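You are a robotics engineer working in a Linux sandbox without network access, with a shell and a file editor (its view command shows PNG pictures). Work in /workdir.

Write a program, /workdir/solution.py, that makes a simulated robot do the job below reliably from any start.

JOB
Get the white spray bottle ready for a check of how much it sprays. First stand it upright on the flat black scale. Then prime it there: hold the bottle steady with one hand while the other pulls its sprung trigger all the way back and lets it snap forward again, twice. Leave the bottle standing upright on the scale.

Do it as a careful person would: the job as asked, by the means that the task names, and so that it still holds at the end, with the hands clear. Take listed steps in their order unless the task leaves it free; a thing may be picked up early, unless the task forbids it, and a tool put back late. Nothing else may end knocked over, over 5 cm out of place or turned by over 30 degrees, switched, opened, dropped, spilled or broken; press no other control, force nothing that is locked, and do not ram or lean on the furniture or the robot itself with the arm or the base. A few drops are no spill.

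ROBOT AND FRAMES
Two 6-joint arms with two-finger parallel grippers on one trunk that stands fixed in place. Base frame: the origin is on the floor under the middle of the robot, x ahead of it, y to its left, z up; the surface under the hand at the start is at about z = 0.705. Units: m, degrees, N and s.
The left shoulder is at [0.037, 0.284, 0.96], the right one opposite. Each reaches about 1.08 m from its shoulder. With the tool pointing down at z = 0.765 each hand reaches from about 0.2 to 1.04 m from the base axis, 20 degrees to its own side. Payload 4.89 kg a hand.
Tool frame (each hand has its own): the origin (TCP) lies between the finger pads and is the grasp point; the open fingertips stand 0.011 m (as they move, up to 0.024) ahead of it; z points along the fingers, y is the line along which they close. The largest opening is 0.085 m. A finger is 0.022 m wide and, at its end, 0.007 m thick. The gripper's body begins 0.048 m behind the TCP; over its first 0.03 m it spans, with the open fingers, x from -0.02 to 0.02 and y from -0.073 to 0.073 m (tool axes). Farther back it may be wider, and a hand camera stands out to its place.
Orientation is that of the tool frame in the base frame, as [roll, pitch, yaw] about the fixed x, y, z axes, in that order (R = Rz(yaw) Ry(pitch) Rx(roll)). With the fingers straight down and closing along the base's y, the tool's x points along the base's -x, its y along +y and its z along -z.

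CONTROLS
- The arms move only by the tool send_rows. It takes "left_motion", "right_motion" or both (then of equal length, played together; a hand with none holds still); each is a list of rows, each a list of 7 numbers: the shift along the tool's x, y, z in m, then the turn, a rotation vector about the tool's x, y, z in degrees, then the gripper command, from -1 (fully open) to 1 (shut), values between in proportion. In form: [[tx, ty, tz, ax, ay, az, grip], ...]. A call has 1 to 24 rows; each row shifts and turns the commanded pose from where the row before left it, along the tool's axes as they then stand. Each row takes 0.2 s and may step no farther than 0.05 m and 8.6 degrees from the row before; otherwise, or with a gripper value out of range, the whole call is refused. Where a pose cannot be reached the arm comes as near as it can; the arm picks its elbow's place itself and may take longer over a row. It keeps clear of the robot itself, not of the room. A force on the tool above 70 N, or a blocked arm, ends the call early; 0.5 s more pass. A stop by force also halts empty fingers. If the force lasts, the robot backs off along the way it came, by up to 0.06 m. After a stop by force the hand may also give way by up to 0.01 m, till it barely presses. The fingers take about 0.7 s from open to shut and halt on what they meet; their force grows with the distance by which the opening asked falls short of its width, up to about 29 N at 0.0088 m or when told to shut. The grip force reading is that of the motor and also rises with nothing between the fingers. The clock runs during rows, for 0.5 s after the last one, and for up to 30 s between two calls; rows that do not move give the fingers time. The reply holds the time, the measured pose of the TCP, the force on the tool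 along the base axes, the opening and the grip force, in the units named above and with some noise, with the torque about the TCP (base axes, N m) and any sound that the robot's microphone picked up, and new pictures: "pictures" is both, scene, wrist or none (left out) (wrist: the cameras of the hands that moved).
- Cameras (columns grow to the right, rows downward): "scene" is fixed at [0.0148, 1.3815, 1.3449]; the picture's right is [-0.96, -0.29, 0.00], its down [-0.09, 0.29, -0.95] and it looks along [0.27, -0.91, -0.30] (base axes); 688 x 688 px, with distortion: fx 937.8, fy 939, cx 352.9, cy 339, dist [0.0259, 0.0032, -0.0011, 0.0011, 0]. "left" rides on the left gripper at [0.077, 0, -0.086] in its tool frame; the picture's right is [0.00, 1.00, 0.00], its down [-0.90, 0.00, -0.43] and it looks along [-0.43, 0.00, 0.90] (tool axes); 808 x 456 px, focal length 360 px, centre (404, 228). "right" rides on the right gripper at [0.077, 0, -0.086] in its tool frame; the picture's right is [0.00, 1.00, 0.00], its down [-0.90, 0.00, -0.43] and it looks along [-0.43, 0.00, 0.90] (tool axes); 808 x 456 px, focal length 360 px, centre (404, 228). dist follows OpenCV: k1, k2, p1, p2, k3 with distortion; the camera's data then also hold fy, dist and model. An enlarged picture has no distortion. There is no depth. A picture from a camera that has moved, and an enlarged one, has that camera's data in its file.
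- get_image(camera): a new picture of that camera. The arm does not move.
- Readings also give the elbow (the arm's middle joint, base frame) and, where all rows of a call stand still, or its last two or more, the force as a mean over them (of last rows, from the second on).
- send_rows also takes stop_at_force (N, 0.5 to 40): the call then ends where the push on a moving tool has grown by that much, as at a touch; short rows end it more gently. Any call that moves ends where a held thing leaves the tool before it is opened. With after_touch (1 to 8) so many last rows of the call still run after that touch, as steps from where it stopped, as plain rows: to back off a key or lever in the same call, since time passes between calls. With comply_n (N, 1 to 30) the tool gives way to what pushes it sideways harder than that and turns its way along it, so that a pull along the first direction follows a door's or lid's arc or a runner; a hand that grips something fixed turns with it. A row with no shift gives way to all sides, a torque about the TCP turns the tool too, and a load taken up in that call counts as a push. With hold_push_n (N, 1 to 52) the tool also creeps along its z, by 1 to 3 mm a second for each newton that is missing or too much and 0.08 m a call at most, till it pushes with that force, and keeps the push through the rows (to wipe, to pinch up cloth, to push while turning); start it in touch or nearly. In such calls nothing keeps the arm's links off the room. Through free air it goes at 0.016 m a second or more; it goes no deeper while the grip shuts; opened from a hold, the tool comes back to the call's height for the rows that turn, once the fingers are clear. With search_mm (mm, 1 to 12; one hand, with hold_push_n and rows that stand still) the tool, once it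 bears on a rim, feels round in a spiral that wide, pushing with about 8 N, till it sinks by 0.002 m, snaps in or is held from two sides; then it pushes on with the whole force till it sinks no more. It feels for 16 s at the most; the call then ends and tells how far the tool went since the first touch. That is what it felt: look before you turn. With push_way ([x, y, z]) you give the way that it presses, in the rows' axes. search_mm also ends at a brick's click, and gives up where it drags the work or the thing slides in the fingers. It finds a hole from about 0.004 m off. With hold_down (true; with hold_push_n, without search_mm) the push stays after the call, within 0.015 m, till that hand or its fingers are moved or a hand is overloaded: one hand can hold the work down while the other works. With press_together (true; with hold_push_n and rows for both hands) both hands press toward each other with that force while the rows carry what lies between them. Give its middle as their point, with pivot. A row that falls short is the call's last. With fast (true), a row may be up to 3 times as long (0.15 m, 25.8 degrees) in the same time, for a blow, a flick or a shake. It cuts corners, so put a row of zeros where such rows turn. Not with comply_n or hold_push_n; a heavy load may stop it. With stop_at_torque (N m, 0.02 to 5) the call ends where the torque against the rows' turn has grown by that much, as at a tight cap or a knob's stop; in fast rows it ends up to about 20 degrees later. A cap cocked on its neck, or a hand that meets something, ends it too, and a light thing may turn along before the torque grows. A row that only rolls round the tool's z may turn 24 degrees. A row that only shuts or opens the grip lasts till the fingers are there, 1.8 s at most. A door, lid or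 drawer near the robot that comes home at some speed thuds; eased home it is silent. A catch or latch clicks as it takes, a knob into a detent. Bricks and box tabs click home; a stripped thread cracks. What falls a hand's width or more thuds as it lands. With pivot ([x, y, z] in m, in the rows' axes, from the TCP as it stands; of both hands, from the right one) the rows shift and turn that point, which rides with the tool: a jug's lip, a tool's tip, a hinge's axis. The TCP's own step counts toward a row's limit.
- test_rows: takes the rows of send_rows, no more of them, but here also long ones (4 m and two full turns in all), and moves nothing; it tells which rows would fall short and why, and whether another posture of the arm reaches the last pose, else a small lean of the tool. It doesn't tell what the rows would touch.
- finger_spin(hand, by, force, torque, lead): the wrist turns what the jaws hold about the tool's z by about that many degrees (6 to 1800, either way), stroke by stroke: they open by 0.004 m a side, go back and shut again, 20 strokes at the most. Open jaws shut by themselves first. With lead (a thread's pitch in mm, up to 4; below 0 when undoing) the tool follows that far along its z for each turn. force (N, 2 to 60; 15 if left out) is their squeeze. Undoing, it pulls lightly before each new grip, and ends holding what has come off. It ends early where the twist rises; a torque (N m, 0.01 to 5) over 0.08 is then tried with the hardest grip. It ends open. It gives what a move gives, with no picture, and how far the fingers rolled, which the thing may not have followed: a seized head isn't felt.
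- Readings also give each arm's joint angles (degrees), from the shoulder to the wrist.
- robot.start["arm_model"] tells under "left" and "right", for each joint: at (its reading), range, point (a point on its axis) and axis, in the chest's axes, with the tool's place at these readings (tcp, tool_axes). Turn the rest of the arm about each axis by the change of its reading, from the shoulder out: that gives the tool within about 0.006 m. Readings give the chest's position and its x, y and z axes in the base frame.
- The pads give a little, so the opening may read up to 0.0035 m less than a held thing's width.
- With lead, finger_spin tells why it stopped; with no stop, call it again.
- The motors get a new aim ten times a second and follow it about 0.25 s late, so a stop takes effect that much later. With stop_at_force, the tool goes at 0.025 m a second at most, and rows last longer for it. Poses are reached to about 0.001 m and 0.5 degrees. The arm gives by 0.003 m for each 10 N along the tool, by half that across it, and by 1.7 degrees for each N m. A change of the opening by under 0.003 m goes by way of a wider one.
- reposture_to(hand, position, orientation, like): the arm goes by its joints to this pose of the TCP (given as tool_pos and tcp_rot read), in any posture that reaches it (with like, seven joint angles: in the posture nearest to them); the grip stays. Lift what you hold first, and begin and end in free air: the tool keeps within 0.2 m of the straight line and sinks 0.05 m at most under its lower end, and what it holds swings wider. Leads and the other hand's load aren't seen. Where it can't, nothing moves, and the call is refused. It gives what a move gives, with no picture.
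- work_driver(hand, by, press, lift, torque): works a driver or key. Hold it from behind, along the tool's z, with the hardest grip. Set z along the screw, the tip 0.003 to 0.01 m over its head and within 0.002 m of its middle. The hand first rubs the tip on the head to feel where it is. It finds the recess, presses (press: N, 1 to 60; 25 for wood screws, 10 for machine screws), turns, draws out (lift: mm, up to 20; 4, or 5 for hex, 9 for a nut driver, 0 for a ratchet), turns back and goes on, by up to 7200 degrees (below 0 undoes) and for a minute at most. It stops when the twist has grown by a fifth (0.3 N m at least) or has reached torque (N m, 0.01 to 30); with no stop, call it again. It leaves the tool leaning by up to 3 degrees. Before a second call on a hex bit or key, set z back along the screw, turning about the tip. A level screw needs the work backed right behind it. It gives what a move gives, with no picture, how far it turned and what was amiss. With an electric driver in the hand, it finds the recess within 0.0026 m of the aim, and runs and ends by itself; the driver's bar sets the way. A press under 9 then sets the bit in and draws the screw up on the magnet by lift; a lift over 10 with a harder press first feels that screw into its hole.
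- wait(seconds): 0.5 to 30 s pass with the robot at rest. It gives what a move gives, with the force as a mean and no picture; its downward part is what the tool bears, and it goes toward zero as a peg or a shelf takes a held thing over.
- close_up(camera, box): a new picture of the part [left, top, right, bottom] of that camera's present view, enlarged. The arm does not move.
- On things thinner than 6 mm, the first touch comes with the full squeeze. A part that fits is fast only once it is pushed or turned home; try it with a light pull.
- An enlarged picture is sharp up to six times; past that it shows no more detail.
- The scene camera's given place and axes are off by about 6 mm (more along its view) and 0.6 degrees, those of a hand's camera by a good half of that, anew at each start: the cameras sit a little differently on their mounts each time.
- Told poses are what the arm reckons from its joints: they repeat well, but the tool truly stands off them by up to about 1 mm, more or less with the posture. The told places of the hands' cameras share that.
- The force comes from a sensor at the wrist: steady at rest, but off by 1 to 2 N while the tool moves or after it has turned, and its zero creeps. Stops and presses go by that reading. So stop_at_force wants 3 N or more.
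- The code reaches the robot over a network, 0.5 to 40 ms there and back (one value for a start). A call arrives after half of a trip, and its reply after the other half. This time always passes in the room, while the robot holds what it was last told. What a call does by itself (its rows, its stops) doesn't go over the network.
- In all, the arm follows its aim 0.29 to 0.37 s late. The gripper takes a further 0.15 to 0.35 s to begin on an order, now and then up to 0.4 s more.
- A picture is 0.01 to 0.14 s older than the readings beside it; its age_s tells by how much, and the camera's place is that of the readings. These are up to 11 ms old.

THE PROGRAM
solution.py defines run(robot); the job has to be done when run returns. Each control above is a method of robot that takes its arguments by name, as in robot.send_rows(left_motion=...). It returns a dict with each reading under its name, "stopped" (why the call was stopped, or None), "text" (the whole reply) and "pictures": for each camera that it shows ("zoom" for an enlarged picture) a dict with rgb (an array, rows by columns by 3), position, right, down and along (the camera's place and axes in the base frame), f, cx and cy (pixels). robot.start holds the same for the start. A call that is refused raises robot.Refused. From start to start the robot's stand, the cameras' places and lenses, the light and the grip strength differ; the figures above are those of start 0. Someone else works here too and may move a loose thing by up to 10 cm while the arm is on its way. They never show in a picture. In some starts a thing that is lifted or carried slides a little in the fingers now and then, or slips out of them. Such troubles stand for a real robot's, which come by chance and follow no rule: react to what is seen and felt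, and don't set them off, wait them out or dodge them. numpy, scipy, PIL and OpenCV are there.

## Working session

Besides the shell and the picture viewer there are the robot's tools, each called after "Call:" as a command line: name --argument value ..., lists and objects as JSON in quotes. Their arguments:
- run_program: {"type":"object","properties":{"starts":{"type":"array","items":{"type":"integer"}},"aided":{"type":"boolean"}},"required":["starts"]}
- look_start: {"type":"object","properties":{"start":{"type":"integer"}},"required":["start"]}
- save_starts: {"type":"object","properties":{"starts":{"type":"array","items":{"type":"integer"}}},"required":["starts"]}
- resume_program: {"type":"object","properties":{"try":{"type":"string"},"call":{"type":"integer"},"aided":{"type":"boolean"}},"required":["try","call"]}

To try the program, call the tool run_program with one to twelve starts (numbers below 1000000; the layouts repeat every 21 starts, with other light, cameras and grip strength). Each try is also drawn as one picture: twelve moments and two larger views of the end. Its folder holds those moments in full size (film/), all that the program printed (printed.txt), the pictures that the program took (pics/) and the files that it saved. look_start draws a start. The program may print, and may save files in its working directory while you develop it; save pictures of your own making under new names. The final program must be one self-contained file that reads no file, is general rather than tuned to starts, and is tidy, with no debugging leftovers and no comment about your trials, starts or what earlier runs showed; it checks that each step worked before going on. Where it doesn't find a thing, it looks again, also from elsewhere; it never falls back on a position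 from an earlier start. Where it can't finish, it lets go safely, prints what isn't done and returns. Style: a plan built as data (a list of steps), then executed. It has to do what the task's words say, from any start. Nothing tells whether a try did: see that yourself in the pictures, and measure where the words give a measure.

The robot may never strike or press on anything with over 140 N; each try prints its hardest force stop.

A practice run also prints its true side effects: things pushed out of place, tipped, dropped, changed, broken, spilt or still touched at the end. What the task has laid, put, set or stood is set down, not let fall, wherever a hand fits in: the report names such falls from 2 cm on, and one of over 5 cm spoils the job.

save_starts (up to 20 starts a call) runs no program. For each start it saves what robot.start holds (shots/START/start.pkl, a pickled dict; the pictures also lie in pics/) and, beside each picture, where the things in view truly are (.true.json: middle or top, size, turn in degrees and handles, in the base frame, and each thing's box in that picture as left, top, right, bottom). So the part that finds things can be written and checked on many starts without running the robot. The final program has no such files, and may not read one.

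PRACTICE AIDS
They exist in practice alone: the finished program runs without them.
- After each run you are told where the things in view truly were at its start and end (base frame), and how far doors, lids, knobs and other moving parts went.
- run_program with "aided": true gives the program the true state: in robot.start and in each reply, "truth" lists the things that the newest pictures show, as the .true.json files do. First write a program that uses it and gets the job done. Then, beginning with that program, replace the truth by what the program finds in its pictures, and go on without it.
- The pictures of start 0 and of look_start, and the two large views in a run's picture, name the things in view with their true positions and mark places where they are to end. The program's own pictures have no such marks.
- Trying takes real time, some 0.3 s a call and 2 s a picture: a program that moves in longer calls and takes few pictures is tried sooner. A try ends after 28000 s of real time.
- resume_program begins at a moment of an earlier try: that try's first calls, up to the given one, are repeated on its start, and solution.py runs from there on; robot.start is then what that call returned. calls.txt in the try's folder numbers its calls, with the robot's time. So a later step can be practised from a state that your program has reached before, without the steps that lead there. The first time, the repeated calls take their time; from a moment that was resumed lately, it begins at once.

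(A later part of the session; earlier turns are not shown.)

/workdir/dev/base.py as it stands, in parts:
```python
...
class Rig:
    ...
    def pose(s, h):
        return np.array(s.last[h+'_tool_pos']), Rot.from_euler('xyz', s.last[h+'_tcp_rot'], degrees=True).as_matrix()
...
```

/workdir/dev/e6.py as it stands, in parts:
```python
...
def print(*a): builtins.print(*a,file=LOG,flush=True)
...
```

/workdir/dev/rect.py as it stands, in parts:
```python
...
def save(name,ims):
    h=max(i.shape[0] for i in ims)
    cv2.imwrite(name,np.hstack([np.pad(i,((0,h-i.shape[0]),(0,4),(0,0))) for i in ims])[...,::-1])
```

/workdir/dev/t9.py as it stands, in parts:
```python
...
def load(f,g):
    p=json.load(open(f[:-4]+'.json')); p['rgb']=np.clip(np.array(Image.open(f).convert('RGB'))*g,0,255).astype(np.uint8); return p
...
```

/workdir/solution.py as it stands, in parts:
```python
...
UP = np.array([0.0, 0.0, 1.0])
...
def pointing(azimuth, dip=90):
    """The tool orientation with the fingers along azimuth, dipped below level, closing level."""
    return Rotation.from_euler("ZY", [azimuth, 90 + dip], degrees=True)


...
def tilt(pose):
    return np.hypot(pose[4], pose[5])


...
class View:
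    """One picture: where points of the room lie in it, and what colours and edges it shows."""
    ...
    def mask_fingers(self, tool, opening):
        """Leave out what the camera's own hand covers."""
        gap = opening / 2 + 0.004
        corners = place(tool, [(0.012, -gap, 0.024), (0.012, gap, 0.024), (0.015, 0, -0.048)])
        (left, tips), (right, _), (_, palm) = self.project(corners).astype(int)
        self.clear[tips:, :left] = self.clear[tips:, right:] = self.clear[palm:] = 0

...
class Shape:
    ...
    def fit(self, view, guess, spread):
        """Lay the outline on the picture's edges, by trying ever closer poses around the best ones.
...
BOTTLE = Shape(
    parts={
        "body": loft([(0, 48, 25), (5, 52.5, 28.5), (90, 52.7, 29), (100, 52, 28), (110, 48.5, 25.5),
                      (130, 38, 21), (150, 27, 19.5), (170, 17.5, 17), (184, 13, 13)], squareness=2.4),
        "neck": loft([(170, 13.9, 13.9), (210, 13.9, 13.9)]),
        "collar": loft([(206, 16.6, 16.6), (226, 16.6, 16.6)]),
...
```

Call:
run_program --starts '[5001,5002,5003,5004,5005,5006,5007,5008,5009,5010,5011,5012]'

```text
start 5001: the program ran to its end; ended at 133 s after 109 calls; force stops 0; side effects: none; picture: runs/025_start5001/film.png
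truly, at the start (base frame, m): spray bottle middle [0.433, -0.1, 0.84], turned -180.0 degrees; kitchen scale pan top [0.627, 0.135, 0.723], turned 90.0 degrees; spray bottle trigger middle [0.469, -0.1, 0.93], turned to -0.0 degrees (shut 0.0, open 20.0); press lever middle [0.597, 0.399, 0.947], turned to -0.0 degrees (shut 0.0, open 110.0); press ram middle [0.63, 0.35, 0.86], slid to -0.0 (shut 0.0, open 0.048); lock barrel middle [0.632, -0.369, 0.717], turned -155.0 degrees; lock barrel middle [0.63, -0.346, 0.717], turned 43.0 degrees; lock barrel middle [0.614, -0.328, 0.717], turned -152.0 degrees; lock barrel middle [0.609, -0.371, 0.716], turned -9.0 degrees; lock barrel middle [0.603, -0.35, 0.716], turned 108.0 degrees; lock barrel middle [0.572, -0.364, 0.717], turned -129.0 degrees; lock plunger middle [0.632, -0.234, 0.714], turned 177.0 degrees; white parts tray middle [0.582, -0.275, 0.712], turned 90.0 degrees; lock plunger middle [0.619, -0.212, 0.714], turned -112.0 degrees; kitchen scale middle [0.645, 0.135, 0.714], turned 90.0 degrees; lock plunger middle [0.629, -0.191, 0.714], turned -136.0 degrees
truly, at the end (base frame, m): spray bottle middle [0.626, 0.118, 0.858], turned 135.0 degrees; kitchen scale pan top [0.627, 0.135, 0.723], turned 90.0 degrees; spray bottle trigger middle [0.652, 0.092, 0.948], turned to -0.0 degrees (shut 0.0, open 20.0); press lever middle [0.597, 0.399, 0.947], turned to -0.0 degrees (shut 0.0, open 110.0); press ram middle [0.63, 0.35, 0.86], slid to -0.0 (shut 0.0, open 0.048); kitchen scale middle [0.645, 0.135, 0.714], turned 90.0 degrees; lock barrel middle [0.572, -0.364, 0.717], turned -129.0 degrees; kitchen scale tare button middle [0.731, 0.19, 0.724], slid to -0.0 (shut 0.0, open 0.002); lock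 barrel middle [0.609, -0.371, 0.716], turned -9.0 degrees; lock barrel middle [0.603, -0.35, 0.716], turned 108.0 degrees; lock barrel middle [0.614, -0.328, 0.717], turned -152.0 degrees; lock barrel middle [0.632, -0.369, 0.717], turned -155.0 degrees; cord lock middle [0.564, -0.024, 0.718], turned 40.0 degrees; lock barrel middle [0.63, -0.346, 0.717], turned 43.0 degrees; cord lock button middle [0.572, -0.033, 0.715], slid to -0.0 (shut 0.0, open 0.004); cord lock middle [0.62, -0.048, 0.718], turned -20.0 degrees
truly, parts that move: spray bottle trigger turns from 0 (shut) to 20 (open) degrees: -0 at the start, -0 to 20 on the way, -0 at the end; press lever turns from 0 (shut) to 110 (open) degrees: -0 at the start, -0 to -0 on the way, -0 at the end; press ram slides from 0 (shut) to 48 (open) mm: -0 at the start, -0 to -0 on the way, -0 at the end; kitchen scale tare button slides from 0 (shut) to 2 (open) mm: -0 at the start, -0 to -0 on the way, -0 at the end; cord lock button slides from 0 (shut) to 4 (open) mm: -0 at the start, -0 to -0 on the way, -0 at the end
Done: the bottle stands on the scale and is primed with two pulls.

start 5002: the program ran to its end; ended at 107 s after 80 calls; force stops 0; side effects: none; picture: runs/025_start5002/film.png
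truly, at the start (base frame, m): spray bottle middle [0.383, -0.05, 0.84], turned 180.0 degrees; kitchen scale pan top [0.577, 0.185, 0.723], turned 90.0 degrees; spray bottle trigger middle [0.419, -0.05, 0.93], turned to -0.0 degrees (shut 0.0, open 20.0); press lever middle [0.547, 0.449, 0.947], turned to -0.0 degrees (shut 0.0, open 110.0); press ram middle [0.58, 0.4, 0.86], slid to -0.0 (shut 0.0, open 0.048); press counter reset key middle [0.615, 0.492, 0.855], slid to -0.0 (shut 0.0, open 0.002); kitchen scale tare button middle [0.681, 0.24, 0.724], slid to -0.0 (shut 0.0, open 0.002); tally count key middle [0.844, 0.477, 0.726], slid to -0.0 (shut 0.0, open 0.002); tally reset key middle [0.832, 0.499, 0.726], slid to -0.0 (shut 0.0, open 0.002); tally counter middle [0.83, 0.485, 0.715], turned 90.0 degrees; lock plunger middle [0.545, -0.154, 0.714], turned -98.0 degrees; lock barrel middle [0.564, -0.278, 0.717], turned -152.0 degrees; white parts tray middle [0.532, -0.225, 0.712], turned 90.0 degrees; lock plunger middle [0.582, -0.184, 0.714], turned 177.0 degrees; lock plunger middle [0.569, -0.162, 0.714], turned -112.0 degrees; lock plunger middle [0.508, -0.138, 0.714], turned -177.0 degrees
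truly, at the end (base frame, m): spray bottle middle [0.58, 0.172, 0.858], turned 140.0 degrees; kitchen scale pan top [0.577, 0.185, 0.723], turned 90.0 degrees; spray bottle trigger middle [0.608, 0.148, 0.948], turned to -0.0 degrees (shut 0.0, open 20.0); press lever middle [0.547, 0.449, 0.947], turned to -0.0 degrees (shut 0.0, open 110.0); press ram middle [0.58, 0.4, 0.86], slid to -0.0 (shut 0.0, open 0.048); kitchen scale middle [0.595, 0.185, 0.714], turned 90.0 degrees; lock barrel middle [0.522, -0.314, 0.717], turned -129.0 degrees; lock barrel middle [0.559, -0.321, 0.716], turned -9.0 degrees; kitchen scale tare button middle [0.681, 0.24, 0.724], slid to -0.0 (shut 0.0, open 0.002); lock barrel middle [0.553, -0.3, 0.716], turned 108.0 degrees; lock barrel middle [0.582, -0.319, 0.717], turned -155.0 degrees; lock barrel middle [0.58, -0.296, 0.717], turned 43.0 degrees; lock barrel middle [0.564, -0.278, 0.717], turned -152.0 degrees; cord lock middle [0.514, 0.026, 0.718], turned 40.0 degrees; cord lock middle [0.57, 0.002, 0.718], turned -20.0 degrees; cord lock button middle [0.522, 0.017, 0.715], slid to -0.0 (shut 0.0, open 0.004)
truly, parts that move: spray bottle trigger turns from 0 (shut) to 20 (open) degrees: -0 at the start, -0 to 20 on the way, -0 at the end; press lever turns from 0 (shut) to 110 (open) degrees: -0 at the start, -0 to -0 on the way, -0 at the end; press ram slides from 0 (shut) to 48 (open) mm: -0 at the start, -0 to -0 on the way, -0 at the end; press counter reset key slides from 0 (shut) to 2 (open) mm: -0 at the start, -0 to -0 on the way, -0 at the end; kitchen scale tare button slides from 0 (shut) to 2 (open) mm: -0 at the start, -0 to -0 on the way, -0 at the end; tally count key slides from 0 (shut) to 2 (open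) mm: -0 at the start, -0 to -0 on the way, -0 at the end; tally reset key slides from 0 (shut) to 2 (open) mm: -0 at the start, -0 to -0 on the way, -0 at the end; cord lock button slides from 0 (shut) to 4 (open) mm: -0 at the start, -0 to -0 on the way, -0 at the end
Done: the bottle stands on the scale and is primed with two pulls.

start 5003: the program ran to its end; ended at 108 s after 78 calls; force stops 0; side effects: none; picture: runs/025_start5003/film.png
truly, at the start (base frame, m): spray bottle middle [0.383, -0.1, 0.84], turned 180.0 degrees; kitchen scale pan top [0.577, 0.135, 0.723], turned 90.0 degrees; spray bottle trigger middle [0.419, -0.1, 0.93], turned to -0.0 degrees (shut 0.0, open 20.0); press lever middle [0.547, 0.399, 0.947], turned to -0.0 degrees (shut 0.0, open 110.0); press ram middle [0.58, 0.35, 0.86], slid to -0.0 (shut 0.0, open 0.048); kitchen scale tare button middle [0.681, 0.19, 0.724], slid to -0.0 (shut 0.0, open 0.002); lock plunger middle [0.508, -0.188, 0.714], turned -177.0 degrees; lock plunger middle [0.545, -0.204, 0.714], turned -98.0 degrees; kitchen scale middle [0.595, 0.135, 0.714], turned 90.0 degrees; lock plunger middle [0.557, -0.183, 0.714], turned 129.0 degrees; lock plunger middle [0.569, -0.212, 0.714], turned -112.0 degrees; lock plunger middle [0.579, -0.191, 0.714], turned -136.0 degrees; cord lock middle [0.538, -0.114, 0.718], turned -70.0 degrees; lock plunger middle [0.582, -0.234, 0.714], turned 177.0 degrees; cord lock button middle [0.527, -0.118, 0.715], slid to -0.0 (shut 0.0, open 0.004); cord lock middle [0.572, -0.112, 0.718], turned -120.0 degrees
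truly, at the end (base frame, m): spray bottle middle [0.577, 0.131, 0.858], turned 137.0 degrees; kitchen scale pan top [0.577, 0.135, 0.723], turned 90.0 degrees; spray bottle trigger middle [0.604, 0.106, 0.948], turned to -0.0 degrees (shut 0.0, open 20.0); press lever middle [0.547, 0.399, 0.947], turned to -0.0 degrees (shut 0.0, open 110.0); press ram middle [0.58, 0.35, 0.86], slid to -0.0 (shut 0.0, open 0.048); lock barrel middle [0.522, -0.364, 0.717], turned -129.0 degrees; kitchen scale middle [0.595, 0.135, 0.714], turned 90.0 degrees; lock barrel middle [0.559, -0.371, 0.716], turned -9.0 degrees; lock barrel middle [0.553, -0.35, 0.716], turned 108.0 degrees; kitchen scale tare button middle [0.681, 0.19, 0.724], slid to -0.0 (shut 0.0, open 0.002); lock barrel middle [0.582, -0.369, 0.717], turned -155.0 degrees; lock barrel middle [0.564, -0.328, 0.717], turned -152.0 degrees; lock barrel middle [0.58, -0.346, 0.717], turned 43.0 degrees; white parts tray middle [0.532, -0.275, 0.712], turned 90.0 degrees; cord lock middle [0.514, -0.024, 0.718], turned 40.0 degrees; cord lock button middle [0.522, -0.033, 0.715], slid to -0.0 (shut 0.0, open 0.004)
truly, parts that move: spray bottle trigger turns from 0 (shut) to 20 (open) degrees: -0 at the start, -0 to 20 on the way, -0 at the end; press lever turns from 0 (shut) to 110 (open) degrees: -0 at the start, -0 to -0 on the way, -0 at the end; press ram slides from 0 (shut) to 48 (open) mm: -0 at the start, -0 to -0 on the way, -0 at the end; kitchen scale tare button slides from 0 (shut) to 2 (open) mm: -0 at the start, -0 to -0 on the way, -0 at the end; cord lock button slides from 0 (shut) to 4 (open) mm: -0 at the start, -0 to -0 on the way, -0 at the end
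Done: the bottle stands on the scale and is primed with two pulls.

start 5004: the program ran to its end; ended at 104 s after 78 calls; force stops 0; side effects: none; picture: runs/025_start5004/film.png
truly, at the start (base frame, m): spray bottle middle [0.433, -0.1, 0.84], turned 180.0 degrees; kitchen scale pan top [0.627, 0.135, 0.723], turned 90.0 degrees; spray bottle trigger middle [0.469, -0.1, 0.93], turned to -0.0 degrees (shut 0.0, open 20.0); press lever middle [0.597, 0.399, 0.947], turned to -0.0 degrees (shut 0.0, open 110.0); press ram middle [0.63, 0.35, 0.86], slid to -0.0 (shut 0.0, open 0.048); kitchen scale middle [0.645, 0.135, 0.714], turned 90.0 degrees; kitchen scale tare button middle [0.731, 0.19, 0.724], slid to -0.0 (shut 0.0, open 0.002); lock plunger middle [0.632, -0.234, 0.714], turned 177.0 degrees; lock plunger middle [0.619, -0.212, 0.714], turned -112.0 degrees; lock spring middle [0.63, -0.272, 0.711], turned 160.0 degrees; lock plunger middle [0.629, -0.191, 0.714], turned -136.0 degrees; lock spring middle [0.612, -0.264, 0.711], turned 23.0 degrees; lock spring coils middle [0.614, -0.268, 0.711], slid to 0.0 (shut 0.0, open 0.007); lock spring middle [0.621, -0.285, 0.711], turned 157.0 degrees; lock plunger middle [0.595, -0.204, 0.714], turned -98.0 degrees; lock plunger middle [0.607, -0.183, 0.714], turned 129.0 degrees
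truly, at the end (base frame, m): spray bottle middle [0.63, 0.131, 0.858], turned 134.0 degrees; kitchen scale pan top [0.627, 0.135, 0.723], turned 90.0 degrees; spray bottle trigger middle [0.656, 0.105, 0.948], turned to -0.0 degrees (shut 0.0, open 20.0); press lever middle [0.597, 0.399, 0.947], turned to -0.0 degrees (shut 0.0, open 110.0); press ram middle [0.63, 0.35, 0.86], slid to -0.0 (shut 0.0, open 0.048); kitchen scale middle [0.645, 0.135, 0.714], turned 90.0 degrees; lock barrel middle [0.572, -0.364, 0.717], turned -129.0 degrees; kitchen scale tare button middle [0.731, 0.19, 0.724], slid to -0.0 (shut 0.0, open 0.002); lock barrel middle [0.609, -0.371, 0.716], turned -9.0 degrees; lock barrel middle [0.603, -0.35, 0.716], turned 108.0 degrees; lock barrel middle [0.614, -0.328, 0.717], turned -152.0 degrees; lock barrel middle [0.632, -0.369, 0.717], turned -155.0 degrees; lock spring coils middle [0.577, -0.291, 0.711], slid to 0.0 (shut 0.0, open 0.007); lock barrel middle [0.63, -0.346, 0.717], turned 43.0 degrees; lock spring middle [0.581, -0.293, 0.711], turned -118.0 degrees; cord lock middle [0.564, -0.024, 0.718], turned 40.0 degrees
truly, parts that move: spray bottle trigger turns from 0 (shut) to 20 (open) degrees: -0 at the start, -0 to 20 on the way, -0 at the end; press lever turns from 0 (shut) to 110 (open) degrees: -0 at the start, -0 to -0 on the way, -0 at the end; press ram slides from 0 (shut) to 48 (open) mm: -0 at the start, -0 to -0 on the way, -0 at the end; kitchen scale tare button slides from 0 (shut) to 2 (open) mm: -0 at the start, -0 to -0 on the way, -0 at the end; lock spring coils slides from 0 (shut) to 7 (open) mm: 0 at the start, 0 to 0 on the way, 0 at the end; cord lock button slides from 0 (shut) to 4 (open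) mm: -0 at the start, -0 to -0 on the way, -0 at the end
Done: the bottle stands on the scale and is primed with two pulls.

start 5005: the program ran to its end; ended at 108 s after 85 calls; force stops 0; side effects: none; picture: runs/025_start5005/film.png
truly, at the start (base frame, m): spray bottle middle [0.383, -0.05, 0.84], turned 180.0 degrees; kitchen scale pan top [0.577, 0.185, 0.723], turned 90.0 degrees; spray bottle trigger middle [0.419, -0.05, 0.93], turned to -0.0 degrees (shut 0.0, open 20.0); press lever middle [0.547, 0.449, 0.947], turned to -0.0 degrees (shut 0.0, open 110.0); press ram middle [0.58, 0.4, 0.86], slid to -0.0 (shut 0.0, open 0.048); lock plunger middle [0.582, -0.184, 0.714], turned 177.0 degrees; lock barrel middle [0.58, -0.296, 0.717], turned 43.0 degrees; lock barrel middle [0.564, -0.278, 0.717], turned -152.0 degrees; lock spring middle [0.571, -0.235, 0.711], turned 157.0 degrees; lock barrel middle [0.582, -0.319, 0.717], turned -155.0 degrees; lock plunger middle [0.569, -0.162, 0.714], turned -112.0 degrees; lock plunger middle [0.579, -0.141, 0.714], turned -136.0 degrees; lock barrel middle [0.553, -0.3, 0.716], turned 108.0 degrees; lock barrel middle [0.559, -0.321, 0.716], turned -9.0 degrees; lock plunger middle [0.545, -0.154, 0.714], turned -98.0 degrees; lock plunger middle [0.557, -0.133, 0.714], turned 129.0 degrees
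truly, at the end (base frame, m): spray bottle middle [0.571, 0.181, 0.858], turned 141.0 degrees; kitchen scale pan top [0.577, 0.185, 0.723], turned 90.0 degrees; spray bottle trigger middle [0.6, 0.158, 0.948], turned to -0.0 degrees (shut 0.0, open 20.0); press lever middle [0.547, 0.449, 0.947], turned to -0.0 degrees (shut 0.0, open 110.0); press ram middle [0.58, 0.4, 0.86], slid to -0.0 (shut 0.0, open 0.048); kitchen scale middle [0.595, 0.185, 0.714], turned 90.0 degrees; lock barrel middle [0.522, -0.314, 0.717], turned -129.0 degrees; kitchen scale tare button middle [0.681, 0.24, 0.724], slid to -0.0 (shut 0.0, open 0.002); lock barrel middle [0.559, -0.321, 0.716], turned -9.0 degrees; lock barrel middle [0.553, -0.3, 0.716], turned 108.0 degrees; lock barrel middle [0.582, -0.319, 0.717], turned -155.0 degrees; lock barrel middle [0.58, -0.296, 0.717], turned 43.0 degrees; lock barrel middle [0.564, -0.278, 0.717], turned -152.0 degrees; cord lock middle [0.514, 0.026, 0.718], turned 40.0 degrees; cord lock button middle [0.522, 0.017, 0.715], slid to -0.0 (shut 0.0, open 0.004); cord lock middle [0.57, 0.002, 0.718], turned -20.0 degrees
truly, parts that move: spray bottle trigger turns from 0 (shut) to 20 (open) degrees: -0 at the start, -0 to 20 on the way, -0 at the end; press lever turns from 0 (shut) to 110 (open) degrees: -0 at the start, -0 to -0 on the way, -0 at the end; press ram slides from 0 (shut) to 48 (open) mm: -0 at the start, -0 to -0 on the way, -0 at the end; kitchen scale tare button slides from 0 (shut) to 2 (open) mm: -0 at the start, -0 to -0 on the way, -0 at the end; cord lock button slides from 0 (shut) to 4 (open) mm: -0 at the start, -0 to -0 on the way, -0 at the end
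Done: the bottle stands on the scale and is primed with two pulls.

start 5006: the program ran to its end; ended at 118 s after 93 calls; force stops 0; side effects: none; picture: runs/025_start5006/film.png
truly, at the start (base frame, m): spray bottle middle [0.383, -0.1, 0.84], turned -180.0 degrees; kitchen scale pan top [0.577, 0.135, 0.723], turned 90.0 degrees; spray bottle trigger middle [0.419, -0.1, 0.93], turned to -0.0 degrees (shut 0.0, open 20.0); press lever middle [0.547, 0.399, 0.947], turned to -0.0 degrees (shut 0.0, open 110.0); press ram middle [0.58, 0.35, 0.86], slid to -0.0 (shut 0.0, open 0.048); press counter reset key middle [0.614, 0.442, 0.855], slid to -0.0 (shut 0.0, open 0.002); kitchen scale tare button middle [0.681, 0.19, 0.724], slid to -0.0 (shut 0.0, open 0.002); lock barrel middle [0.58, -0.346, 0.717], turned 43.0 degrees; lock barrel middle [0.582, -0.369, 0.717], turned -155.0 degrees; lock barrel middle [0.564, -0.328, 0.717], turned -152.0 degrees; lock barrel middle [0.559, -0.371, 0.716], turned -9.0 degrees; lock barrel middle [0.553, -0.35, 0.716], turned 108.0 degrees; lock barrel middle [0.522, -0.364, 0.717], turned -129.0 degrees; tally count key middle [0.844, 0.427, 0.726], slid to -0.0 (shut 0.0, open 0.002); lock plunger middle [0.582, -0.234, 0.714], turned 177.0 degrees; white parts tray middle [0.532, -0.275, 0.712], turned 90.0 degrees
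truly, at the end (base frame, m): spray bottle middle [0.568, 0.131, 0.858], turned 138.0 degrees; kitchen scale pan top [0.577, 0.135, 0.723], turned 90.0 degrees; spray bottle trigger middle [0.595, 0.106, 0.948], turned to -0.0 degrees (shut 0.0, open 20.0); press lever middle [0.547, 0.399, 0.947], turned to -0.0 degrees (shut 0.0, open 110.0); press ram middle [0.58, 0.35, 0.86], slid to -0.0 (shut 0.0, open 0.048); lock barrel middle [0.522, -0.364, 0.717], turned -129.0 degrees; kitchen scale middle [0.595, 0.135, 0.714], turned 90.0 degrees; lock barrel middle [0.559, -0.371, 0.716], turned -9.0 degrees; lock barrel middle [0.553, -0.35, 0.716], turned 108.0 degrees; lock barrel middle [0.582, -0.369, 0.717], turned -155.0 degrees; lock barrel middle [0.564, -0.328, 0.717], turned -152.0 degrees; lock barrel middle [0.58, -0.346, 0.717], turned 43.0 degrees; kitchen scale tare button middle [0.681, 0.19, 0.724], slid to -0.0 (shut 0.0, open 0.002); white parts tray middle [0.532, -0.275, 0.712], turned 90.0 degrees; cord lock middle [0.514, -0.024, 0.718], turned 40.0 degrees; cord lock button middle [0.522, -0.033, 0.715], slid to -0.0 (shut 0.0, open 0.004)
truly, parts that move: spray bottle trigger turns from 0 (shut) to 20 (open) degrees: -0 at the start, -0 to 20 on the way, -0 at the end; press lever turns from 0 (shut) to 110 (open) degrees: -0 at the start, -0 to -0 on the way, -0 at the end; press ram slides from 0 (shut) to 48 (open) mm: -0 at the start, -0 to -0 on the way, -0 at the end; press counter reset key slides from 0 (shut) to 2 (open) mm: -0 at the start, -0 to -0 on the way, -0 at the end; kitchen scale tare button slides from 0 (shut) to 2 (open) mm: -0 at the start, -0 to -0 on the way, -0 at the end; tally count key slides from 0 (shut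) to 2 (open) mm: -0 at the start, -0 to -0 on the way, -0 at the end; tally reset key slides from 0 (shut) to 2 (open) mm: -0 at the start, -0 to -0 on the way, -0 at the end; cord lock button slides from 0 (shut) to 4 (open) mm: -0 at the start, -0 to -0 on the way, -0 at the end
Done: the bottle stands on the scale and is primed with two pulls.

start 5007: the program ran to its end; ended at 110 s after 79 calls; force stops 0; side effects: none; picture: runs/025_start5007/film.png
truly, at the start (base frame, m): spray bottle middle [0.433, -0.1, 0.84], turned -180.0 degrees; kitchen scale pan top [0.627, 0.135, 0.723], turned 90.0 degrees; spray bottle trigger middle [0.469, -0.1, 0.93], turned to -0.0 degrees (shut 0.0, open 20.0); press lever middle [0.597, 0.399, 0.947], turned to -0.0 degrees (shut 0.0, open 110.0); press ram middle [0.63, 0.35, 0.86], slid to -0.0 (shut 0.0, open 0.048); lock barrel middle [0.632, -0.369, 0.717], turned -155.0 degrees; lock barrel middle [0.63, -0.346, 0.717], turned 43.0 degrees; kitchen scale middle [0.645, 0.135, 0.714], turned 90.0 degrees; lock barrel middle [0.609, -0.371, 0.716], turned -9.0 degrees; lock barrel middle [0.614, -0.328, 0.717], turned -152.0 degrees; lock barrel middle [0.603, -0.35, 0.716], turned 108.0 degrees; kitchen scale tare button middle [0.731, 0.19, 0.724], slid to -0.0 (shut 0.0, open 0.002); lock barrel middle [0.572, -0.364, 0.717], turned -129.0 degrees; lock plunger middle [0.632, -0.234, 0.714], turned 177.0 degrees; white parts tray middle [0.582, -0.275, 0.712], turned 90.0 degrees; lock plunger middle [0.619, -0.212, 0.714], turned -112.0 degrees
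truly, at the end (base frame, m): spray bottle middle [0.627, 0.125, 0.858], turned 134.0 degrees; kitchen scale pan top [0.627, 0.135, 0.723], turned 90.0 degrees; spray bottle trigger middle [0.653, 0.098, 0.948], turned to -0.0 degrees (shut 0.0, open 20.0); press lever middle [0.597, 0.399, 0.947], turned to -0.0 degrees (shut 0.0, open 110.0); press ram middle [0.63, 0.35, 0.86], slid to -0.0 (shut 0.0, open 0.048); kitchen scale middle [0.645, 0.135, 0.714], turned 90.0 degrees; lock barrel middle [0.572, -0.364, 0.717], turned -129.0 degrees; kitchen scale tare button middle [0.731, 0.19, 0.724], slid to -0.0 (shut 0.0, open 0.002); lock barrel middle [0.609, -0.371, 0.716], turned -9.0 degrees; lock barrel middle [0.603, -0.35, 0.716], turned 108.0 degrees; lock barrel middle [0.614, -0.328, 0.717], turned -152.0 degrees; lock barrel middle [0.632, -0.369, 0.717], turned -155.0 degrees; lock barrel middle [0.63, -0.346, 0.717], turned 43.0 degrees; cord lock middle [0.564, -0.024, 0.718], turned 40.0 degrees; cord lock middle [0.62, -0.048, 0.718], turned -20.0 degrees; cord lock button middle [0.572, -0.033, 0.715], slid to -0.0 (shut 0.0, open 0.004)
truly, parts that move: spray bottle trigger turns from 0 (shut) to 20 (open) degrees: -0 at the start, -0 to 20 on the way, -0 at the end; press lever turns from 0 (shut) to 110 (open) degrees: -0 at the start, -0 to -0 on the way, -0 at the end; press ram slides from 0 (shut) to 48 (open) mm: -0 at the start, -0 to -0 on the way, -0 at the end; kitchen scale tare button slides from 0 (shut) to 2 (open) mm: -0 at the start, -0 to -0 on the way, -0 at the end; cord lock button slides from 0 (shut) to 4 (open) mm: -0 at the start, -0 to -0 on the way, -0 at the end
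Done: the bottle stands on the scale and is primed with two pulls.

start 5008: the program ran to its end; ended at 115 s after 83 calls; force stops 0; side effects: none; picture: runs/025_start5008/film.png
truly, at the start (base frame, m): spray bottle middle [0.383, -0.05, 0.84], turned 180.0 degrees; kitchen scale pan top [0.577, 0.185, 0.723], turned 90.0 degrees; spray bottle trigger middle [0.419, -0.05, 0.93], turned to -0.0 degrees (shut 0.0, open 20.0); press lever middle [0.547, 0.449, 0.947], turned to -0.0 degrees (shut 0.0, open 110.0); press ram middle [0.58, 0.4, 0.86], slid to -0.0 (shut 0.0, open 0.048); kitchen scale tare button middle [0.681, 0.24, 0.724], slid to -0.0 (shut 0.0, open 0.002); kitchen scale middle [0.595, 0.185, 0.714], turned 90.0 degrees; lock barrel middle [0.564, -0.278, 0.717], turned -152.0 degrees; lock spring middle [0.562, -0.214, 0.711], turned 23.0 degrees; lock spring coils middle [0.564, -0.218, 0.711], slid to 0.0 (shut 0.0, open 0.007); white parts tray middle [0.532, -0.225, 0.712], turned 90.0 degrees; lock barrel middle [0.522, -0.314, 0.717], turned -129.0 degrees; lock spring middle [0.571, -0.235, 0.711], turned 157.0 degrees; lock barrel middle [0.553, -0.3, 0.716], turned 108.0 degrees; lock spring coils middle [0.573, -0.231, 0.711], slid to 0.0 (shut 0.0, open 0.007); tally count key middle [0.844, 0.477, 0.726], slid to -0.0 (shut 0.0, open 0.002)
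truly, at the end (base frame, m): spray bottle middle [0.577, 0.191, 0.858], turned 141.0 degrees; kitchen scale pan top [0.577, 0.185, 0.723], turned 90.0 degrees; spray bottle trigger middle [0.605, 0.168, 0.948], turned to -0.0 degrees (shut 0.0, open 20.0); press lever middle [0.547, 0.449, 0.947], turned to -0.0 degrees (shut 0.0, open 110.0); press ram middle [0.58, 0.4, 0.86], slid to -0.0 (shut 0.0, open 0.048); kitchen scale middle [0.595, 0.185, 0.714], turned 90.0 degrees; lock barrel middle [0.522, -0.314, 0.717], turned -129.0 degrees; kitchen scale tare button middle [0.681, 0.24, 0.724], slid to -0.0 (shut 0.0, open 0.002); lock barrel middle [0.559, -0.321, 0.716], turned -9.0 degrees; lock barrel middle [0.553, -0.3, 0.716], turned 108.0 degrees; lock barrel middle [0.582, -0.319, 0.717], turned -155.0 degrees; lock barrel middle [0.58, -0.296, 0.717], turned 43.0 degrees; lock barrel middle [0.564, -0.278, 0.717], turned -152.0 degrees; cord lock middle [0.514, 0.026, 0.718], turned 40.0 degrees; cord lock button middle [0.522, 0.017, 0.715], slid to -0.0 (shut 0.0, open 0.004); cord lock middle [0.57, 0.002, 0.718], turned -20.0 degrees
truly, parts that move: spray bottle trigger turns from 0 (shut) to 20 (open) degrees: -0 at the start, -0 to 20 on the way, -0 at the end; press lever turns from 0 (shut) to 110 (open) degrees: -0 at the start, -0 to -0 on the way, -0 at the end; press ram slides from 0 (shut) to 48 (open) mm: -0 at the start, -0 to -0 on the way, -0 at the end; kitchen scale tare button slides from 0 (shut) to 2 (open) mm: -0 at the start, -0 to -0 on the way, -0 at the end; lock spring coils slides from 0 (shut) to 7 (open) mm: 0 at the start, 0 to 0 on the way, 0 at the end; tally count key slides from 0 (shut) to 2 (open) mm: -0 at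 the start, -0 to -0 on the way, -0 at the end; cord lock button slides from 0 (shut) to 4 (open) mm: -0 at the start, -0 to -0 on the way, -0 at the end
Done: the bottle stands on the scale and is primed with two pulls.

start 5009: the program ran to its end; ended at 104 s after 78 calls; force stops 0; side effects: none; picture: runs/025_start5009/film.png
truly, at the start (base frame, m): spray bottle middle [0.383, -0.1, 0.84], turned -180.0 degrees; kitchen scale pan top [0.577, 0.135, 0.723], turned 90.0 degrees; spray bottle trigger middle [0.419, -0.1, 0.93], turned to -0.0 degrees (shut 0.0, open 20.0); press lever middle [0.547, 0.399, 0.947], turned to -0.0 degrees (shut 0.0, open 110.0); press ram middle [0.58, 0.35, 0.86], slid to -0.0 (shut 0.0, open 0.048); lock barrel middle [0.58, -0.346, 0.717], turned 43.0 degrees; lock barrel middle [0.564, -0.328, 0.717], turned -152.0 degrees; lock barrel middle [0.582, -0.369, 0.717], turned -155.0 degrees; lock barrel middle [0.553, -0.35, 0.716], turned 108.0 degrees; lock plunger middle [0.582, -0.234, 0.714], turned 177.0 degrees; lock barrel middle [0.559, -0.371, 0.716], turned -9.0 degrees; lock plunger middle [0.569, -0.212, 0.714], turned -112.0 degrees; lock barrel middle [0.522, -0.364, 0.717], turned -129.0 degrees; white parts tray middle [0.532, -0.275, 0.712], turned 90.0 degrees; lock plunger middle [0.579, -0.191, 0.714], turned -136.0 degrees; lock plunger middle [0.545, -0.204, 0.714], turned -98.0 degrees
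truly, at the end (base frame, m): spray bottle middle [0.575, 0.13, 0.858], turned 138.0 degrees; kitchen scale pan top [0.577, 0.135, 0.723], turned 90.0 degrees; spray bottle trigger middle [0.602, 0.105, 0.948], turned to -0.0 degrees (shut 0.0, open 20.0); press lever middle [0.547, 0.399, 0.947], turned to -0.0 degrees (shut 0.0, open 110.0); press ram middle [0.58, 0.35, 0.86], slid to -0.0 (shut 0.0, open 0.048); lock barrel middle [0.522, -0.364, 0.717], turned -129.0 degrees; kitchen scale middle [0.595, 0.135, 0.714], turned 90.0 degrees; lock barrel middle [0.559, -0.371, 0.716], turned -9.0 degrees; lock barrel middle [0.553, -0.35, 0.716], turned 108.0 degrees; lock barrel middle [0.582, -0.369, 0.717], turned -155.0 degrees; lock barrel middle [0.564, -0.328, 0.717], turned -152.0 degrees; kitchen scale tare button middle [0.681, 0.19, 0.724], slid to -0.0 (shut 0.0, open 0.002); lock barrel middle [0.58, -0.346, 0.717], turned 43.0 degrees; white parts tray middle [0.532, -0.275, 0.712], turned 90.0 degrees; cord lock middle [0.514, -0.024, 0.718], turned 40.0 degrees; cord lock button middle [0.522, -0.033, 0.715], slid to -0.0 (shut 0.0, open 0.004)
truly, parts that move: spray bottle trigger turns from 0 (shut) to 20 (open) degrees: -0 at the start, -0 to 20 on the way, -0 at the end; press lever turns from 0 (shut) to 110 (open) degrees: -0 at the start, -0 to -0 on the way, -0 at the end; press ram slides from 0 (shut) to 48 (open) mm: -0 at the start, -0 to -0 on the way, -0 at the end; kitchen scale tare button slides from 0 (shut) to 2 (open) mm: -0 at the start, -0 to -0 on the way, -0 at the end; cord lock button slides from 0 (shut) to 4 (open) mm: -0 at the start, -0 to -0 on the way, -0 at the end
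Done: the bottle stands on the scale and is primed with two pulls.

start 5010: the program ran to its end; ended at 118 s after 87 calls; force stops 0; side effects: none; picture: runs/025_start5010/film.png
truly, at the start (base frame, m): spray bottle middle [0.433, -0.1, 0.84], turned 180.0 degrees; kitchen scale pan top [0.627, 0.135, 0.723], turned 90.0 degrees; spray bottle trigger middle [0.469, -0.1, 0.93], turned to -0.0 degrees (shut 0.0, open 20.0); press lever middle [0.597, 0.399, 0.947], turned to -0.0 degrees (shut 0.0, open 110.0); press ram middle [0.63, 0.35, 0.86], slid to -0.0 (shut 0.0, open 0.048); lock plunger middle [0.632, -0.234, 0.714], turned 177.0 degrees; lock plunger middle [0.619, -0.212, 0.714], turned -112.0 degrees; lock plunger middle [0.629, -0.191, 0.714], turned -136.0 degrees; lock barrel middle [0.614, -0.328, 0.717], turned -152.0 degrees; lock barrel middle [0.63, -0.346, 0.717], turned 43.0 degrees; lock plunger middle [0.595, -0.204, 0.714], turned -98.0 degrees; lock plunger middle [0.607, -0.183, 0.714], turned 129.0 degrees; white parts tray middle [0.582, -0.275, 0.712], turned 90.0 degrees; lock barrel middle [0.603, -0.35, 0.716], turned 108.0 degrees; lock barrel middle [0.632, -0.369, 0.717], turned -155.0 degrees; lock barrel middle [0.609, -0.371, 0.716], turned -9.0 degrees
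truly, at the end (base frame, m): spray bottle middle [0.625, 0.135, 0.858], turned 135.0 degrees; kitchen scale pan top [0.627, 0.135, 0.723], turned 90.0 degrees; spray bottle trigger middle [0.651, 0.109, 0.948], turned to -0.0 degrees (shut 0.0, open 20.0); press lever middle [0.597, 0.399, 0.947], turned to -0.0 degrees (shut 0.0, open 110.0); press ram middle [0.63, 0.35, 0.86], slid to -0.0 (shut 0.0, open 0.048); kitchen scale middle [0.645, 0.135, 0.714], turned 90.0 degrees; lock barrel middle [0.572, -0.364, 0.717], turned -129.0 degrees; kitchen scale tare button middle [0.731, 0.19, 0.724], slid to -0.0 (shut 0.0, open 0.002); lock barrel middle [0.609, -0.371, 0.716], turned -9.0 degrees; lock barrel middle [0.603, -0.35, 0.716], turned 108.0 degrees; lock barrel middle [0.614, -0.328, 0.717], turned -152.0 degrees; lock barrel middle [0.632, -0.369, 0.717], turned -155.0 degrees; lock barrel middle [0.63, -0.346, 0.717], turned 43.0 degrees; cord lock middle [0.564, -0.024, 0.718], turned 40.0 degrees; white parts tray middle [0.582, -0.275, 0.712], turned 90.0 degrees; cord lock button middle [0.572, -0.033, 0.715], slid to -0.0 (shut 0.0, open 0.004)
truly, parts that move: spray bottle trigger turns from 0 (shut) to 20 (open) degrees: -0 at the start, -0 to 20 on the way, -0 at the end; press lever turns from 0 (shut) to 110 (open) degrees: -0 at the start, -0 to -0 on the way, -0 at the end; press ram slides from 0 (shut) to 48 (open) mm: -0 at the start, -0 to -0 on the way, -0 at the end; kitchen scale tare button slides from 0 (shut) to 2 (open) mm: -0 at the start, -0 to -0 on the way, -0 at the end; cord lock button slides from 0 (shut) to 4 (open) mm: -0 at the start, -0 to -0 on the way, -0 at the end
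Done: the bottle stands on the scale and is primed with two pulls.

start 5011: the program ran to its end; ended at 121 s after 96 calls; force stops 0; side effects: none; picture: runs/025_start5011/film.png
truly, at the start (base frame, m): spray bottle middle [0.383, -0.05, 0.84], turned 180.0 degrees; kitchen scale pan top [0.577, 0.185, 0.723], turned 90.0 degrees; spray bottle trigger middle [0.419, -0.05, 0.93], turned to -0.0 degrees (shut 0.0, open 20.0); press lever middle [0.547, 0.449, 0.947], turned to -0.0 degrees (shut 0.0, open 110.0); press ram middle [0.58, 0.4, 0.86], slid to -0.0 (shut 0.0, open 0.048); lock plunger middle [0.545, -0.154, 0.714], turned -98.0 degrees; lock plunger middle [0.569, -0.162, 0.714], turned -112.0 degrees; lock plunger middle [0.557, -0.133, 0.714], turned 129.0 degrees; lock plunger middle [0.508, -0.138, 0.714], turned -177.0 degrees; lock plunger middle [0.579, -0.141, 0.714], turned -136.0 degrees; lock plunger middle [0.582, -0.184, 0.714], turned 177.0 degrees; cord lock middle [0.538, -0.064, 0.718], turned -70.0 degrees; cord lock button middle [0.527, -0.068, 0.715], slid to -0.0 (shut 0.0, open 0.004); white parts tray middle [0.532, -0.225, 0.712], turned 90.0 degrees; cord lock middle [0.572, -0.062, 0.718], turned -120.0 degrees; cord lock button middle [0.562, -0.056, 0.715], slid to -0.0 (shut 0.0, open 0.004)
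truly, at the end (base frame, m): spray bottle middle [0.572, 0.181, 0.858], turned 141.0 degrees; kitchen scale pan top [0.577, 0.185, 0.723], turned 90.0 degrees; spray bottle trigger middle [0.601, 0.158, 0.948], turned to -0.0 degrees (shut 0.0, open 20.0); press lever middle [0.547, 0.449, 0.947], turned to -0.0 degrees (shut 0.0, open 110.0); press ram middle [0.58, 0.4, 0.86], slid to -0.0 (shut 0.0, open 0.048); kitchen scale middle [0.595, 0.185, 0.714], turned 90.0 degrees; lock barrel middle [0.522, -0.314, 0.717], turned -129.0 degrees; lock barrel middle [0.559, -0.321, 0.716], turned -9.0 degrees; kitchen scale tare button middle [0.681, 0.24, 0.724], slid to -0.0 (shut 0.0, open 0.002); lock barrel middle [0.553, -0.3, 0.716], turned 108.0 degrees; lock barrel middle [0.582, -0.319, 0.717], turned -155.0 degrees; lock barrel middle [0.58, -0.296, 0.717], turned 43.0 degrees; lock barrel middle [0.564, -0.278, 0.717], turned -152.0 degrees; cord lock middle [0.514, 0.026, 0.718], turned 40.0 degrees; cord lock button middle [0.522, 0.017, 0.715], slid to -0.0 (shut 0.0, open 0.004); cord lock middle [0.57, 0.002, 0.718], turned -20.0 degrees
truly, parts that move: spray bottle trigger turns from 0 (shut) to 20 (open) degrees: -0 at the start, -0 to 20 on the way, -0 at the end; press lever turns from 0 (shut) to 110 (open) degrees: -0 at the start, -0 to -0 on the way, -0 at the end; press ram slides from 0 (shut) to 48 (open) mm: -0 at the start, -0 to -0 on the way, -0 at the end; cord lock button slides from 0 (shut) to 4 (open) mm: -0 at the start, -0 to -0 on the way, -0 at the end; kitchen scale tare button slides from 0 (shut) to 2 (open) mm: -0 at the start, -0 to -0 on the way, -0 at the end
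Done: the bottle stands on the scale and is primed with two pulls.

start 5012: the program ran to its end; ended at 121 s after 92 calls; force stops 0; side effects: none; picture: runs/025_start5012/film.png
truly, at the start (base frame, m): spray bottle middle [0.383, -0.1, 0.84], turned 180.0 degrees; kitchen scale pan top [0.577, 0.135, 0.723], turned 90.0 degrees; spray bottle trigger middle [0.419, -0.1, 0.93], turned to -0.0 degrees (shut 0.0, open 20.0); press lever middle [0.547, 0.399, 0.947], turned to -0.0 degrees (shut 0.0, open 110.0); press ram middle [0.58, 0.35, 0.86], slid to -0.0 (shut 0.0, open 0.048); lock plunger middle [0.582, -0.234, 0.714], turned 177.0 degrees; lock barrel middle [0.564, -0.328, 0.717], turned -152.0 degrees; lock barrel middle [0.58, -0.346, 0.717], turned 43.0 degrees; lock plunger middle [0.569, -0.212, 0.714], turned -112.0 degrees; lock barrel middle [0.582, -0.369, 0.717], turned -155.0 degrees; lock plunger middle [0.579, -0.191, 0.714], turned -136.0 degrees; lock barrel middle [0.553, -0.35, 0.716], turned 108.0 degrees; lock plunger middle [0.545, -0.204, 0.714], turned -98.0 degrees; lock barrel middle [0.559, -0.371, 0.716], turned -9.0 degrees; white parts tray middle [0.532, -0.275, 0.712], turned 90.0 degrees; lock plunger middle [0.557, -0.183, 0.714], turned 129.0 degrees
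truly, at the end (base frame, m): spray bottle middle [0.568, 0.139, 0.858], turned 138.0 degrees; kitchen scale pan top [0.577, 0.135, 0.723], turned 90.0 degrees; spray bottle trigger middle [0.595, 0.115, 0.948], turned to -0.0 degrees (shut 0.0, open 20.0); press lever middle [0.547, 0.399, 0.947], turned to -0.0 degrees (shut 0.0, open 110.0); press ram middle [0.58, 0.35, 0.86], slid to -0.0 (shut 0.0, open 0.048); lock barrel middle [0.522, -0.364, 0.717], turned -129.0 degrees; kitchen scale middle [0.595, 0.135, 0.714], turned 90.0 degrees; lock barrel middle [0.559, -0.371, 0.716], turned -9.0 degrees; lock barrel middle [0.553, -0.35, 0.716], turned 108.0 degrees; lock barrel middle [0.582, -0.369, 0.717], turned -155.0 degrees; lock barrel middle [0.564, -0.328, 0.717], turned -152.0 degrees; lock barrel middle [0.58, -0.346, 0.717], turned 43.0 degrees; kitchen scale tare button middle [0.681, 0.19, 0.724], slid to -0.0 (shut 0.0, open 0.002); white parts tray middle [0.532, -0.275, 0.712], turned 90.0 degrees; cord lock middle [0.514, -0.024, 0.718], turned 40.0 degrees; cord lock button middle [0.522, -0.033, 0.715], slid to -0.0 (shut 0.0, open 0.004)
truly, parts that move: spray bottle trigger turns from 0 (shut) to 20 (open) degrees: -0 at the start, -0 to 20 on the way, -0 at the end; press lever turns from 0 (shut) to 110 (open) degrees: -0 at the start, -0 to -0 on the way, -0 at the end; press ram slides from 0 (shut) to 48 (open) mm: -0 at the start, -0 to -0 on the way, -0 at the end; kitchen scale tare button slides from 0 (shut) to 2 (open) mm: -0 at the start, -0 to -0 on the way, -0 at the end; cord lock button slides from 0 (shut) to 4 (open) mm: -0 at the start, -0 to -0 on the way, -0 at the end
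Done: the bottle stands on the scale and is primed with two pulls.
```

```bash
cd /workdir; ls runs/025_start5001 runs/025_start5001/film | tr '\n' ' '; echo; sed -n '14,30p' runs/025_start5001/calls.txt | cut -c1-220
```

```text
runs/025_start5001: calls.txt film film.png pics printed.txt solution.py  runs/025_start5001/film: 00_0s.png 01_11s.png 02_23s.png 03_34s.png 04_46s.png 05_58s.png 06_74s.png 07_85s.png 08_97s.png 09_111s.png 10_126s.png 11_133s.png 
14 19.1 s send_rows
15 19.1 s get_image
16 22.6 s send_rows
17 22.6 s get_image
18 25.3 s send_rows
19 25.3 s get_image
20 27.7 s send_rows
21 27.8 s get_image
22 29.4 s send_rows
23 30.3 s send_rows
24 32.6 s send_rows
25 32.7 s get_image
26 34.1 s send_rows
27 34.1 s get_image
28 36.1 s send_rows
29 36.1 s get_image
30 37.5 s send_rows
```

```bash
cd /workdir/dev && cat > t11.py <<'EOF'
from t9 import *
tiles=[]
for d in sorted(glob.glob('/workdir/runs/025_*')):
    Lf=sorted(glob.glob(d+'/pics/*_left.png'))[2:-4]; z=[]; err=np.zeros(3); T=[]
    for f in Lf:
        p=load(f,1); v=View(p); az=np.degrees(np.arctan2(-p['right'][0],p['right'][1])); t=pointing(az)
        tcp=p['position']-t.apply([.077,0,-.086]); v.mask_fingers([*tcp,*t.as_euler('ZYX',degrees=True)],.024 if z else .085)
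        m=max((BOTTLE.fit(v,[*(tcp+err-s*UP),az,0,0],[.003,.003,.003,1,*[1.5+40*s if z else 0]*2]) for s in ((0,.008,.016,.026) if z else (-.005,0,.005))),key=lambda m:m.outline)
        if not z: err=m.pose[:3]-tcp
        z.append(int(round((tcp+err-m.pose[:3])[2]*1000))); T.append(tilt(m.pose))
    print(d[-4:],'slide mm',*z,'| max tilt %.0f'%max(T))
    R=sorted(glob.glob(d+'/pics/*_right.png'))
    a=[cv2.resize(np.array(Image.open(f).convert('RGB'))[::-1,::-1][:,250:600],(106,138),interpolation=cv2.INTER_AREA) for f in R[-3:-1]]
    e=cv2.resize(np.array(Image.open(R[-1]).convert('RGB'))[::-1,::-1][100:330,390:520],(156,276))
    tiles.append(np.hstack([np.vstack(a),e]))
Image.fromarray(np.vstack([np.hstack(tiles[i:i+4]) for i in (0,4,8)])).save('/tmp/m.png')
EOF
python3 t11.py; cmp /workdir/solution.py /workdir/runs/025_start5001/solution.py && echo "solution.py is the file that was tried"
```

```text
5001 slide mm 0 0 0 -2 3 7 8 -2 -2 -2 -1 -1 -1 -1 -1 -1 5 5 4 4 4 11 11 12 -1 -3 -3 -2 -2 | max tilt 2
5002 slide mm 0 0 0 -1 -1 -1 0 -1 -1 1 -1 0 -1 -1 0 0 1 | max tilt 1
5003 slide mm 0 0 0 0 0 0 0 0 0 0 0 0 0 0 0 0 | max tilt 1
5004 slide mm 0 -1 -2 -2 -2 -1 -2 -2 -1 -1 -1 1 -2 0 1 0 | max tilt 1
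5005 slide mm 0 -2 -1 -2 -2 -2 4 4 5 5 4 5 5 5 1 1 4 4 3 | max tilt 2
5006 slide mm 0 -1 0 0 16 16 -3 -3 -3 -3 -2 -3 -3 -3 -3 -3 -3 0 0 0 0 0 | max tilt 2
5007 slide mm 0 -1 -1 -1 -2 -1 -1 -2 -2 -1 -1 -1 -1 -2 -2 -2 | max tilt 1
5008 slide mm 0 -1 -1 -2 -2 -2 -2 -2 -2 -2 -2 -2 -2 -2 3 4 4 3 | max tilt 1
5009 slide mm 0 -1 -1 -2 -1 0 0 0 0 0 -1 -1 0 0 0 -1 | max tilt 1
5010 slide mm 0 -1 16 16 -2 -2 -2 -3 -3 -3 -2 -2 -2 -3 -2 -3 -3 -3 -3 -3 | max tilt 1
5011 slide mm 0 0 0 -1 5 5 11 11 -1 -2 -2 -3 -2 -3 -2 -2 -2 -3 -3 -3 1 1 1 0 | max tilt 1
5012 slide mm 0 -1 -1 1 15 15 -2 -4 -4 1 0 1 0 1 1 0 0 0 -1 0 1 1 | max tilt 2
solution.py is the file that was tried
```

View /tmp/m.png

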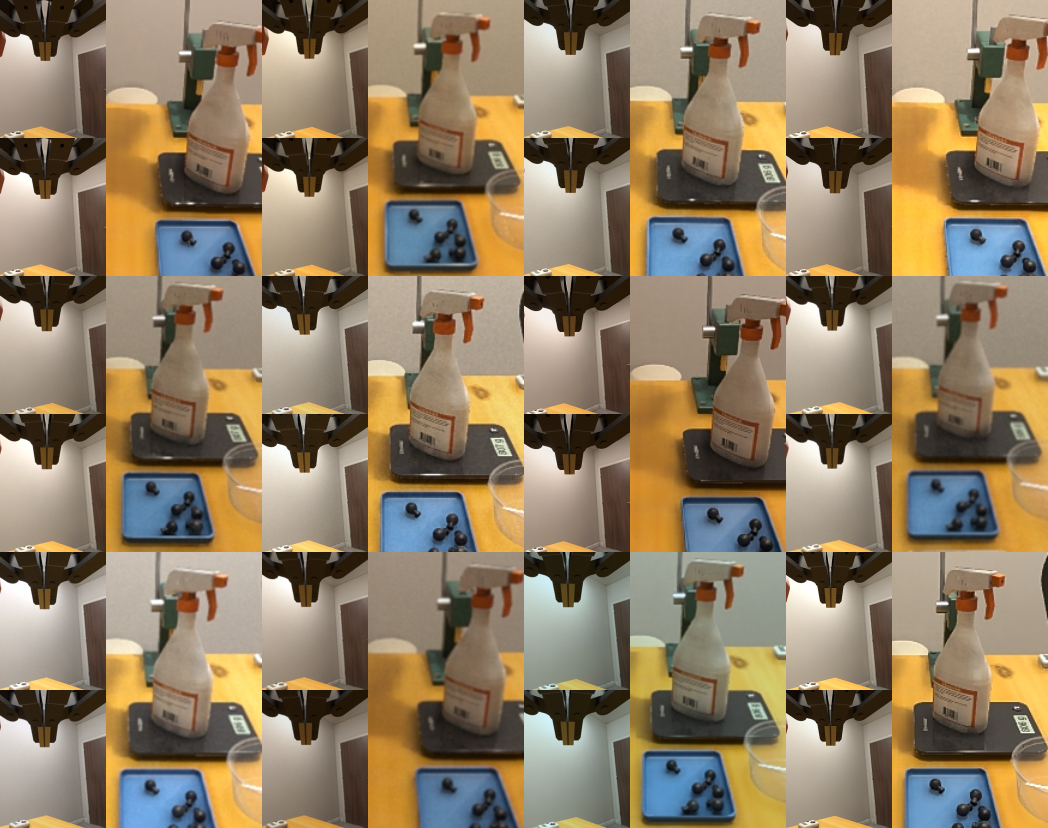

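```bash
cd /workdir && python3 - <<'EOF'
import glob,cv2,numpy as np
from PIL import Image
tiles=[]
for d in sorted(glob.glob('runs/025_*')):
    R=sorted(glob.glob(d+'/pics/*_right.png'))
    tiles.append(np.hstack([cv2.resize(np.array(Image.open(f).convert('RGB'))[::-1,::-1][:330,40:470],(130,100),interpolation=cv2.INTER_AREA) for f in R[-3:-1]]))
Image.fromarray(np.vstack([np.hstack(tiles[i:i+4]) for i in (0,4,8)])).save('/tmp/m.png')
EOF
```

```text
(no output)
```

View /tmp/m.png

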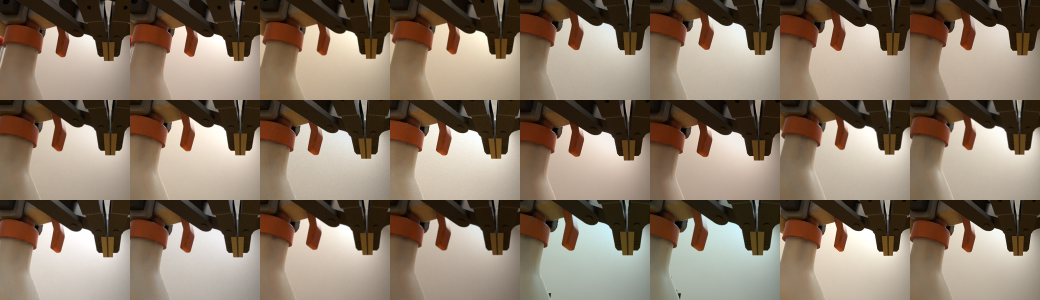

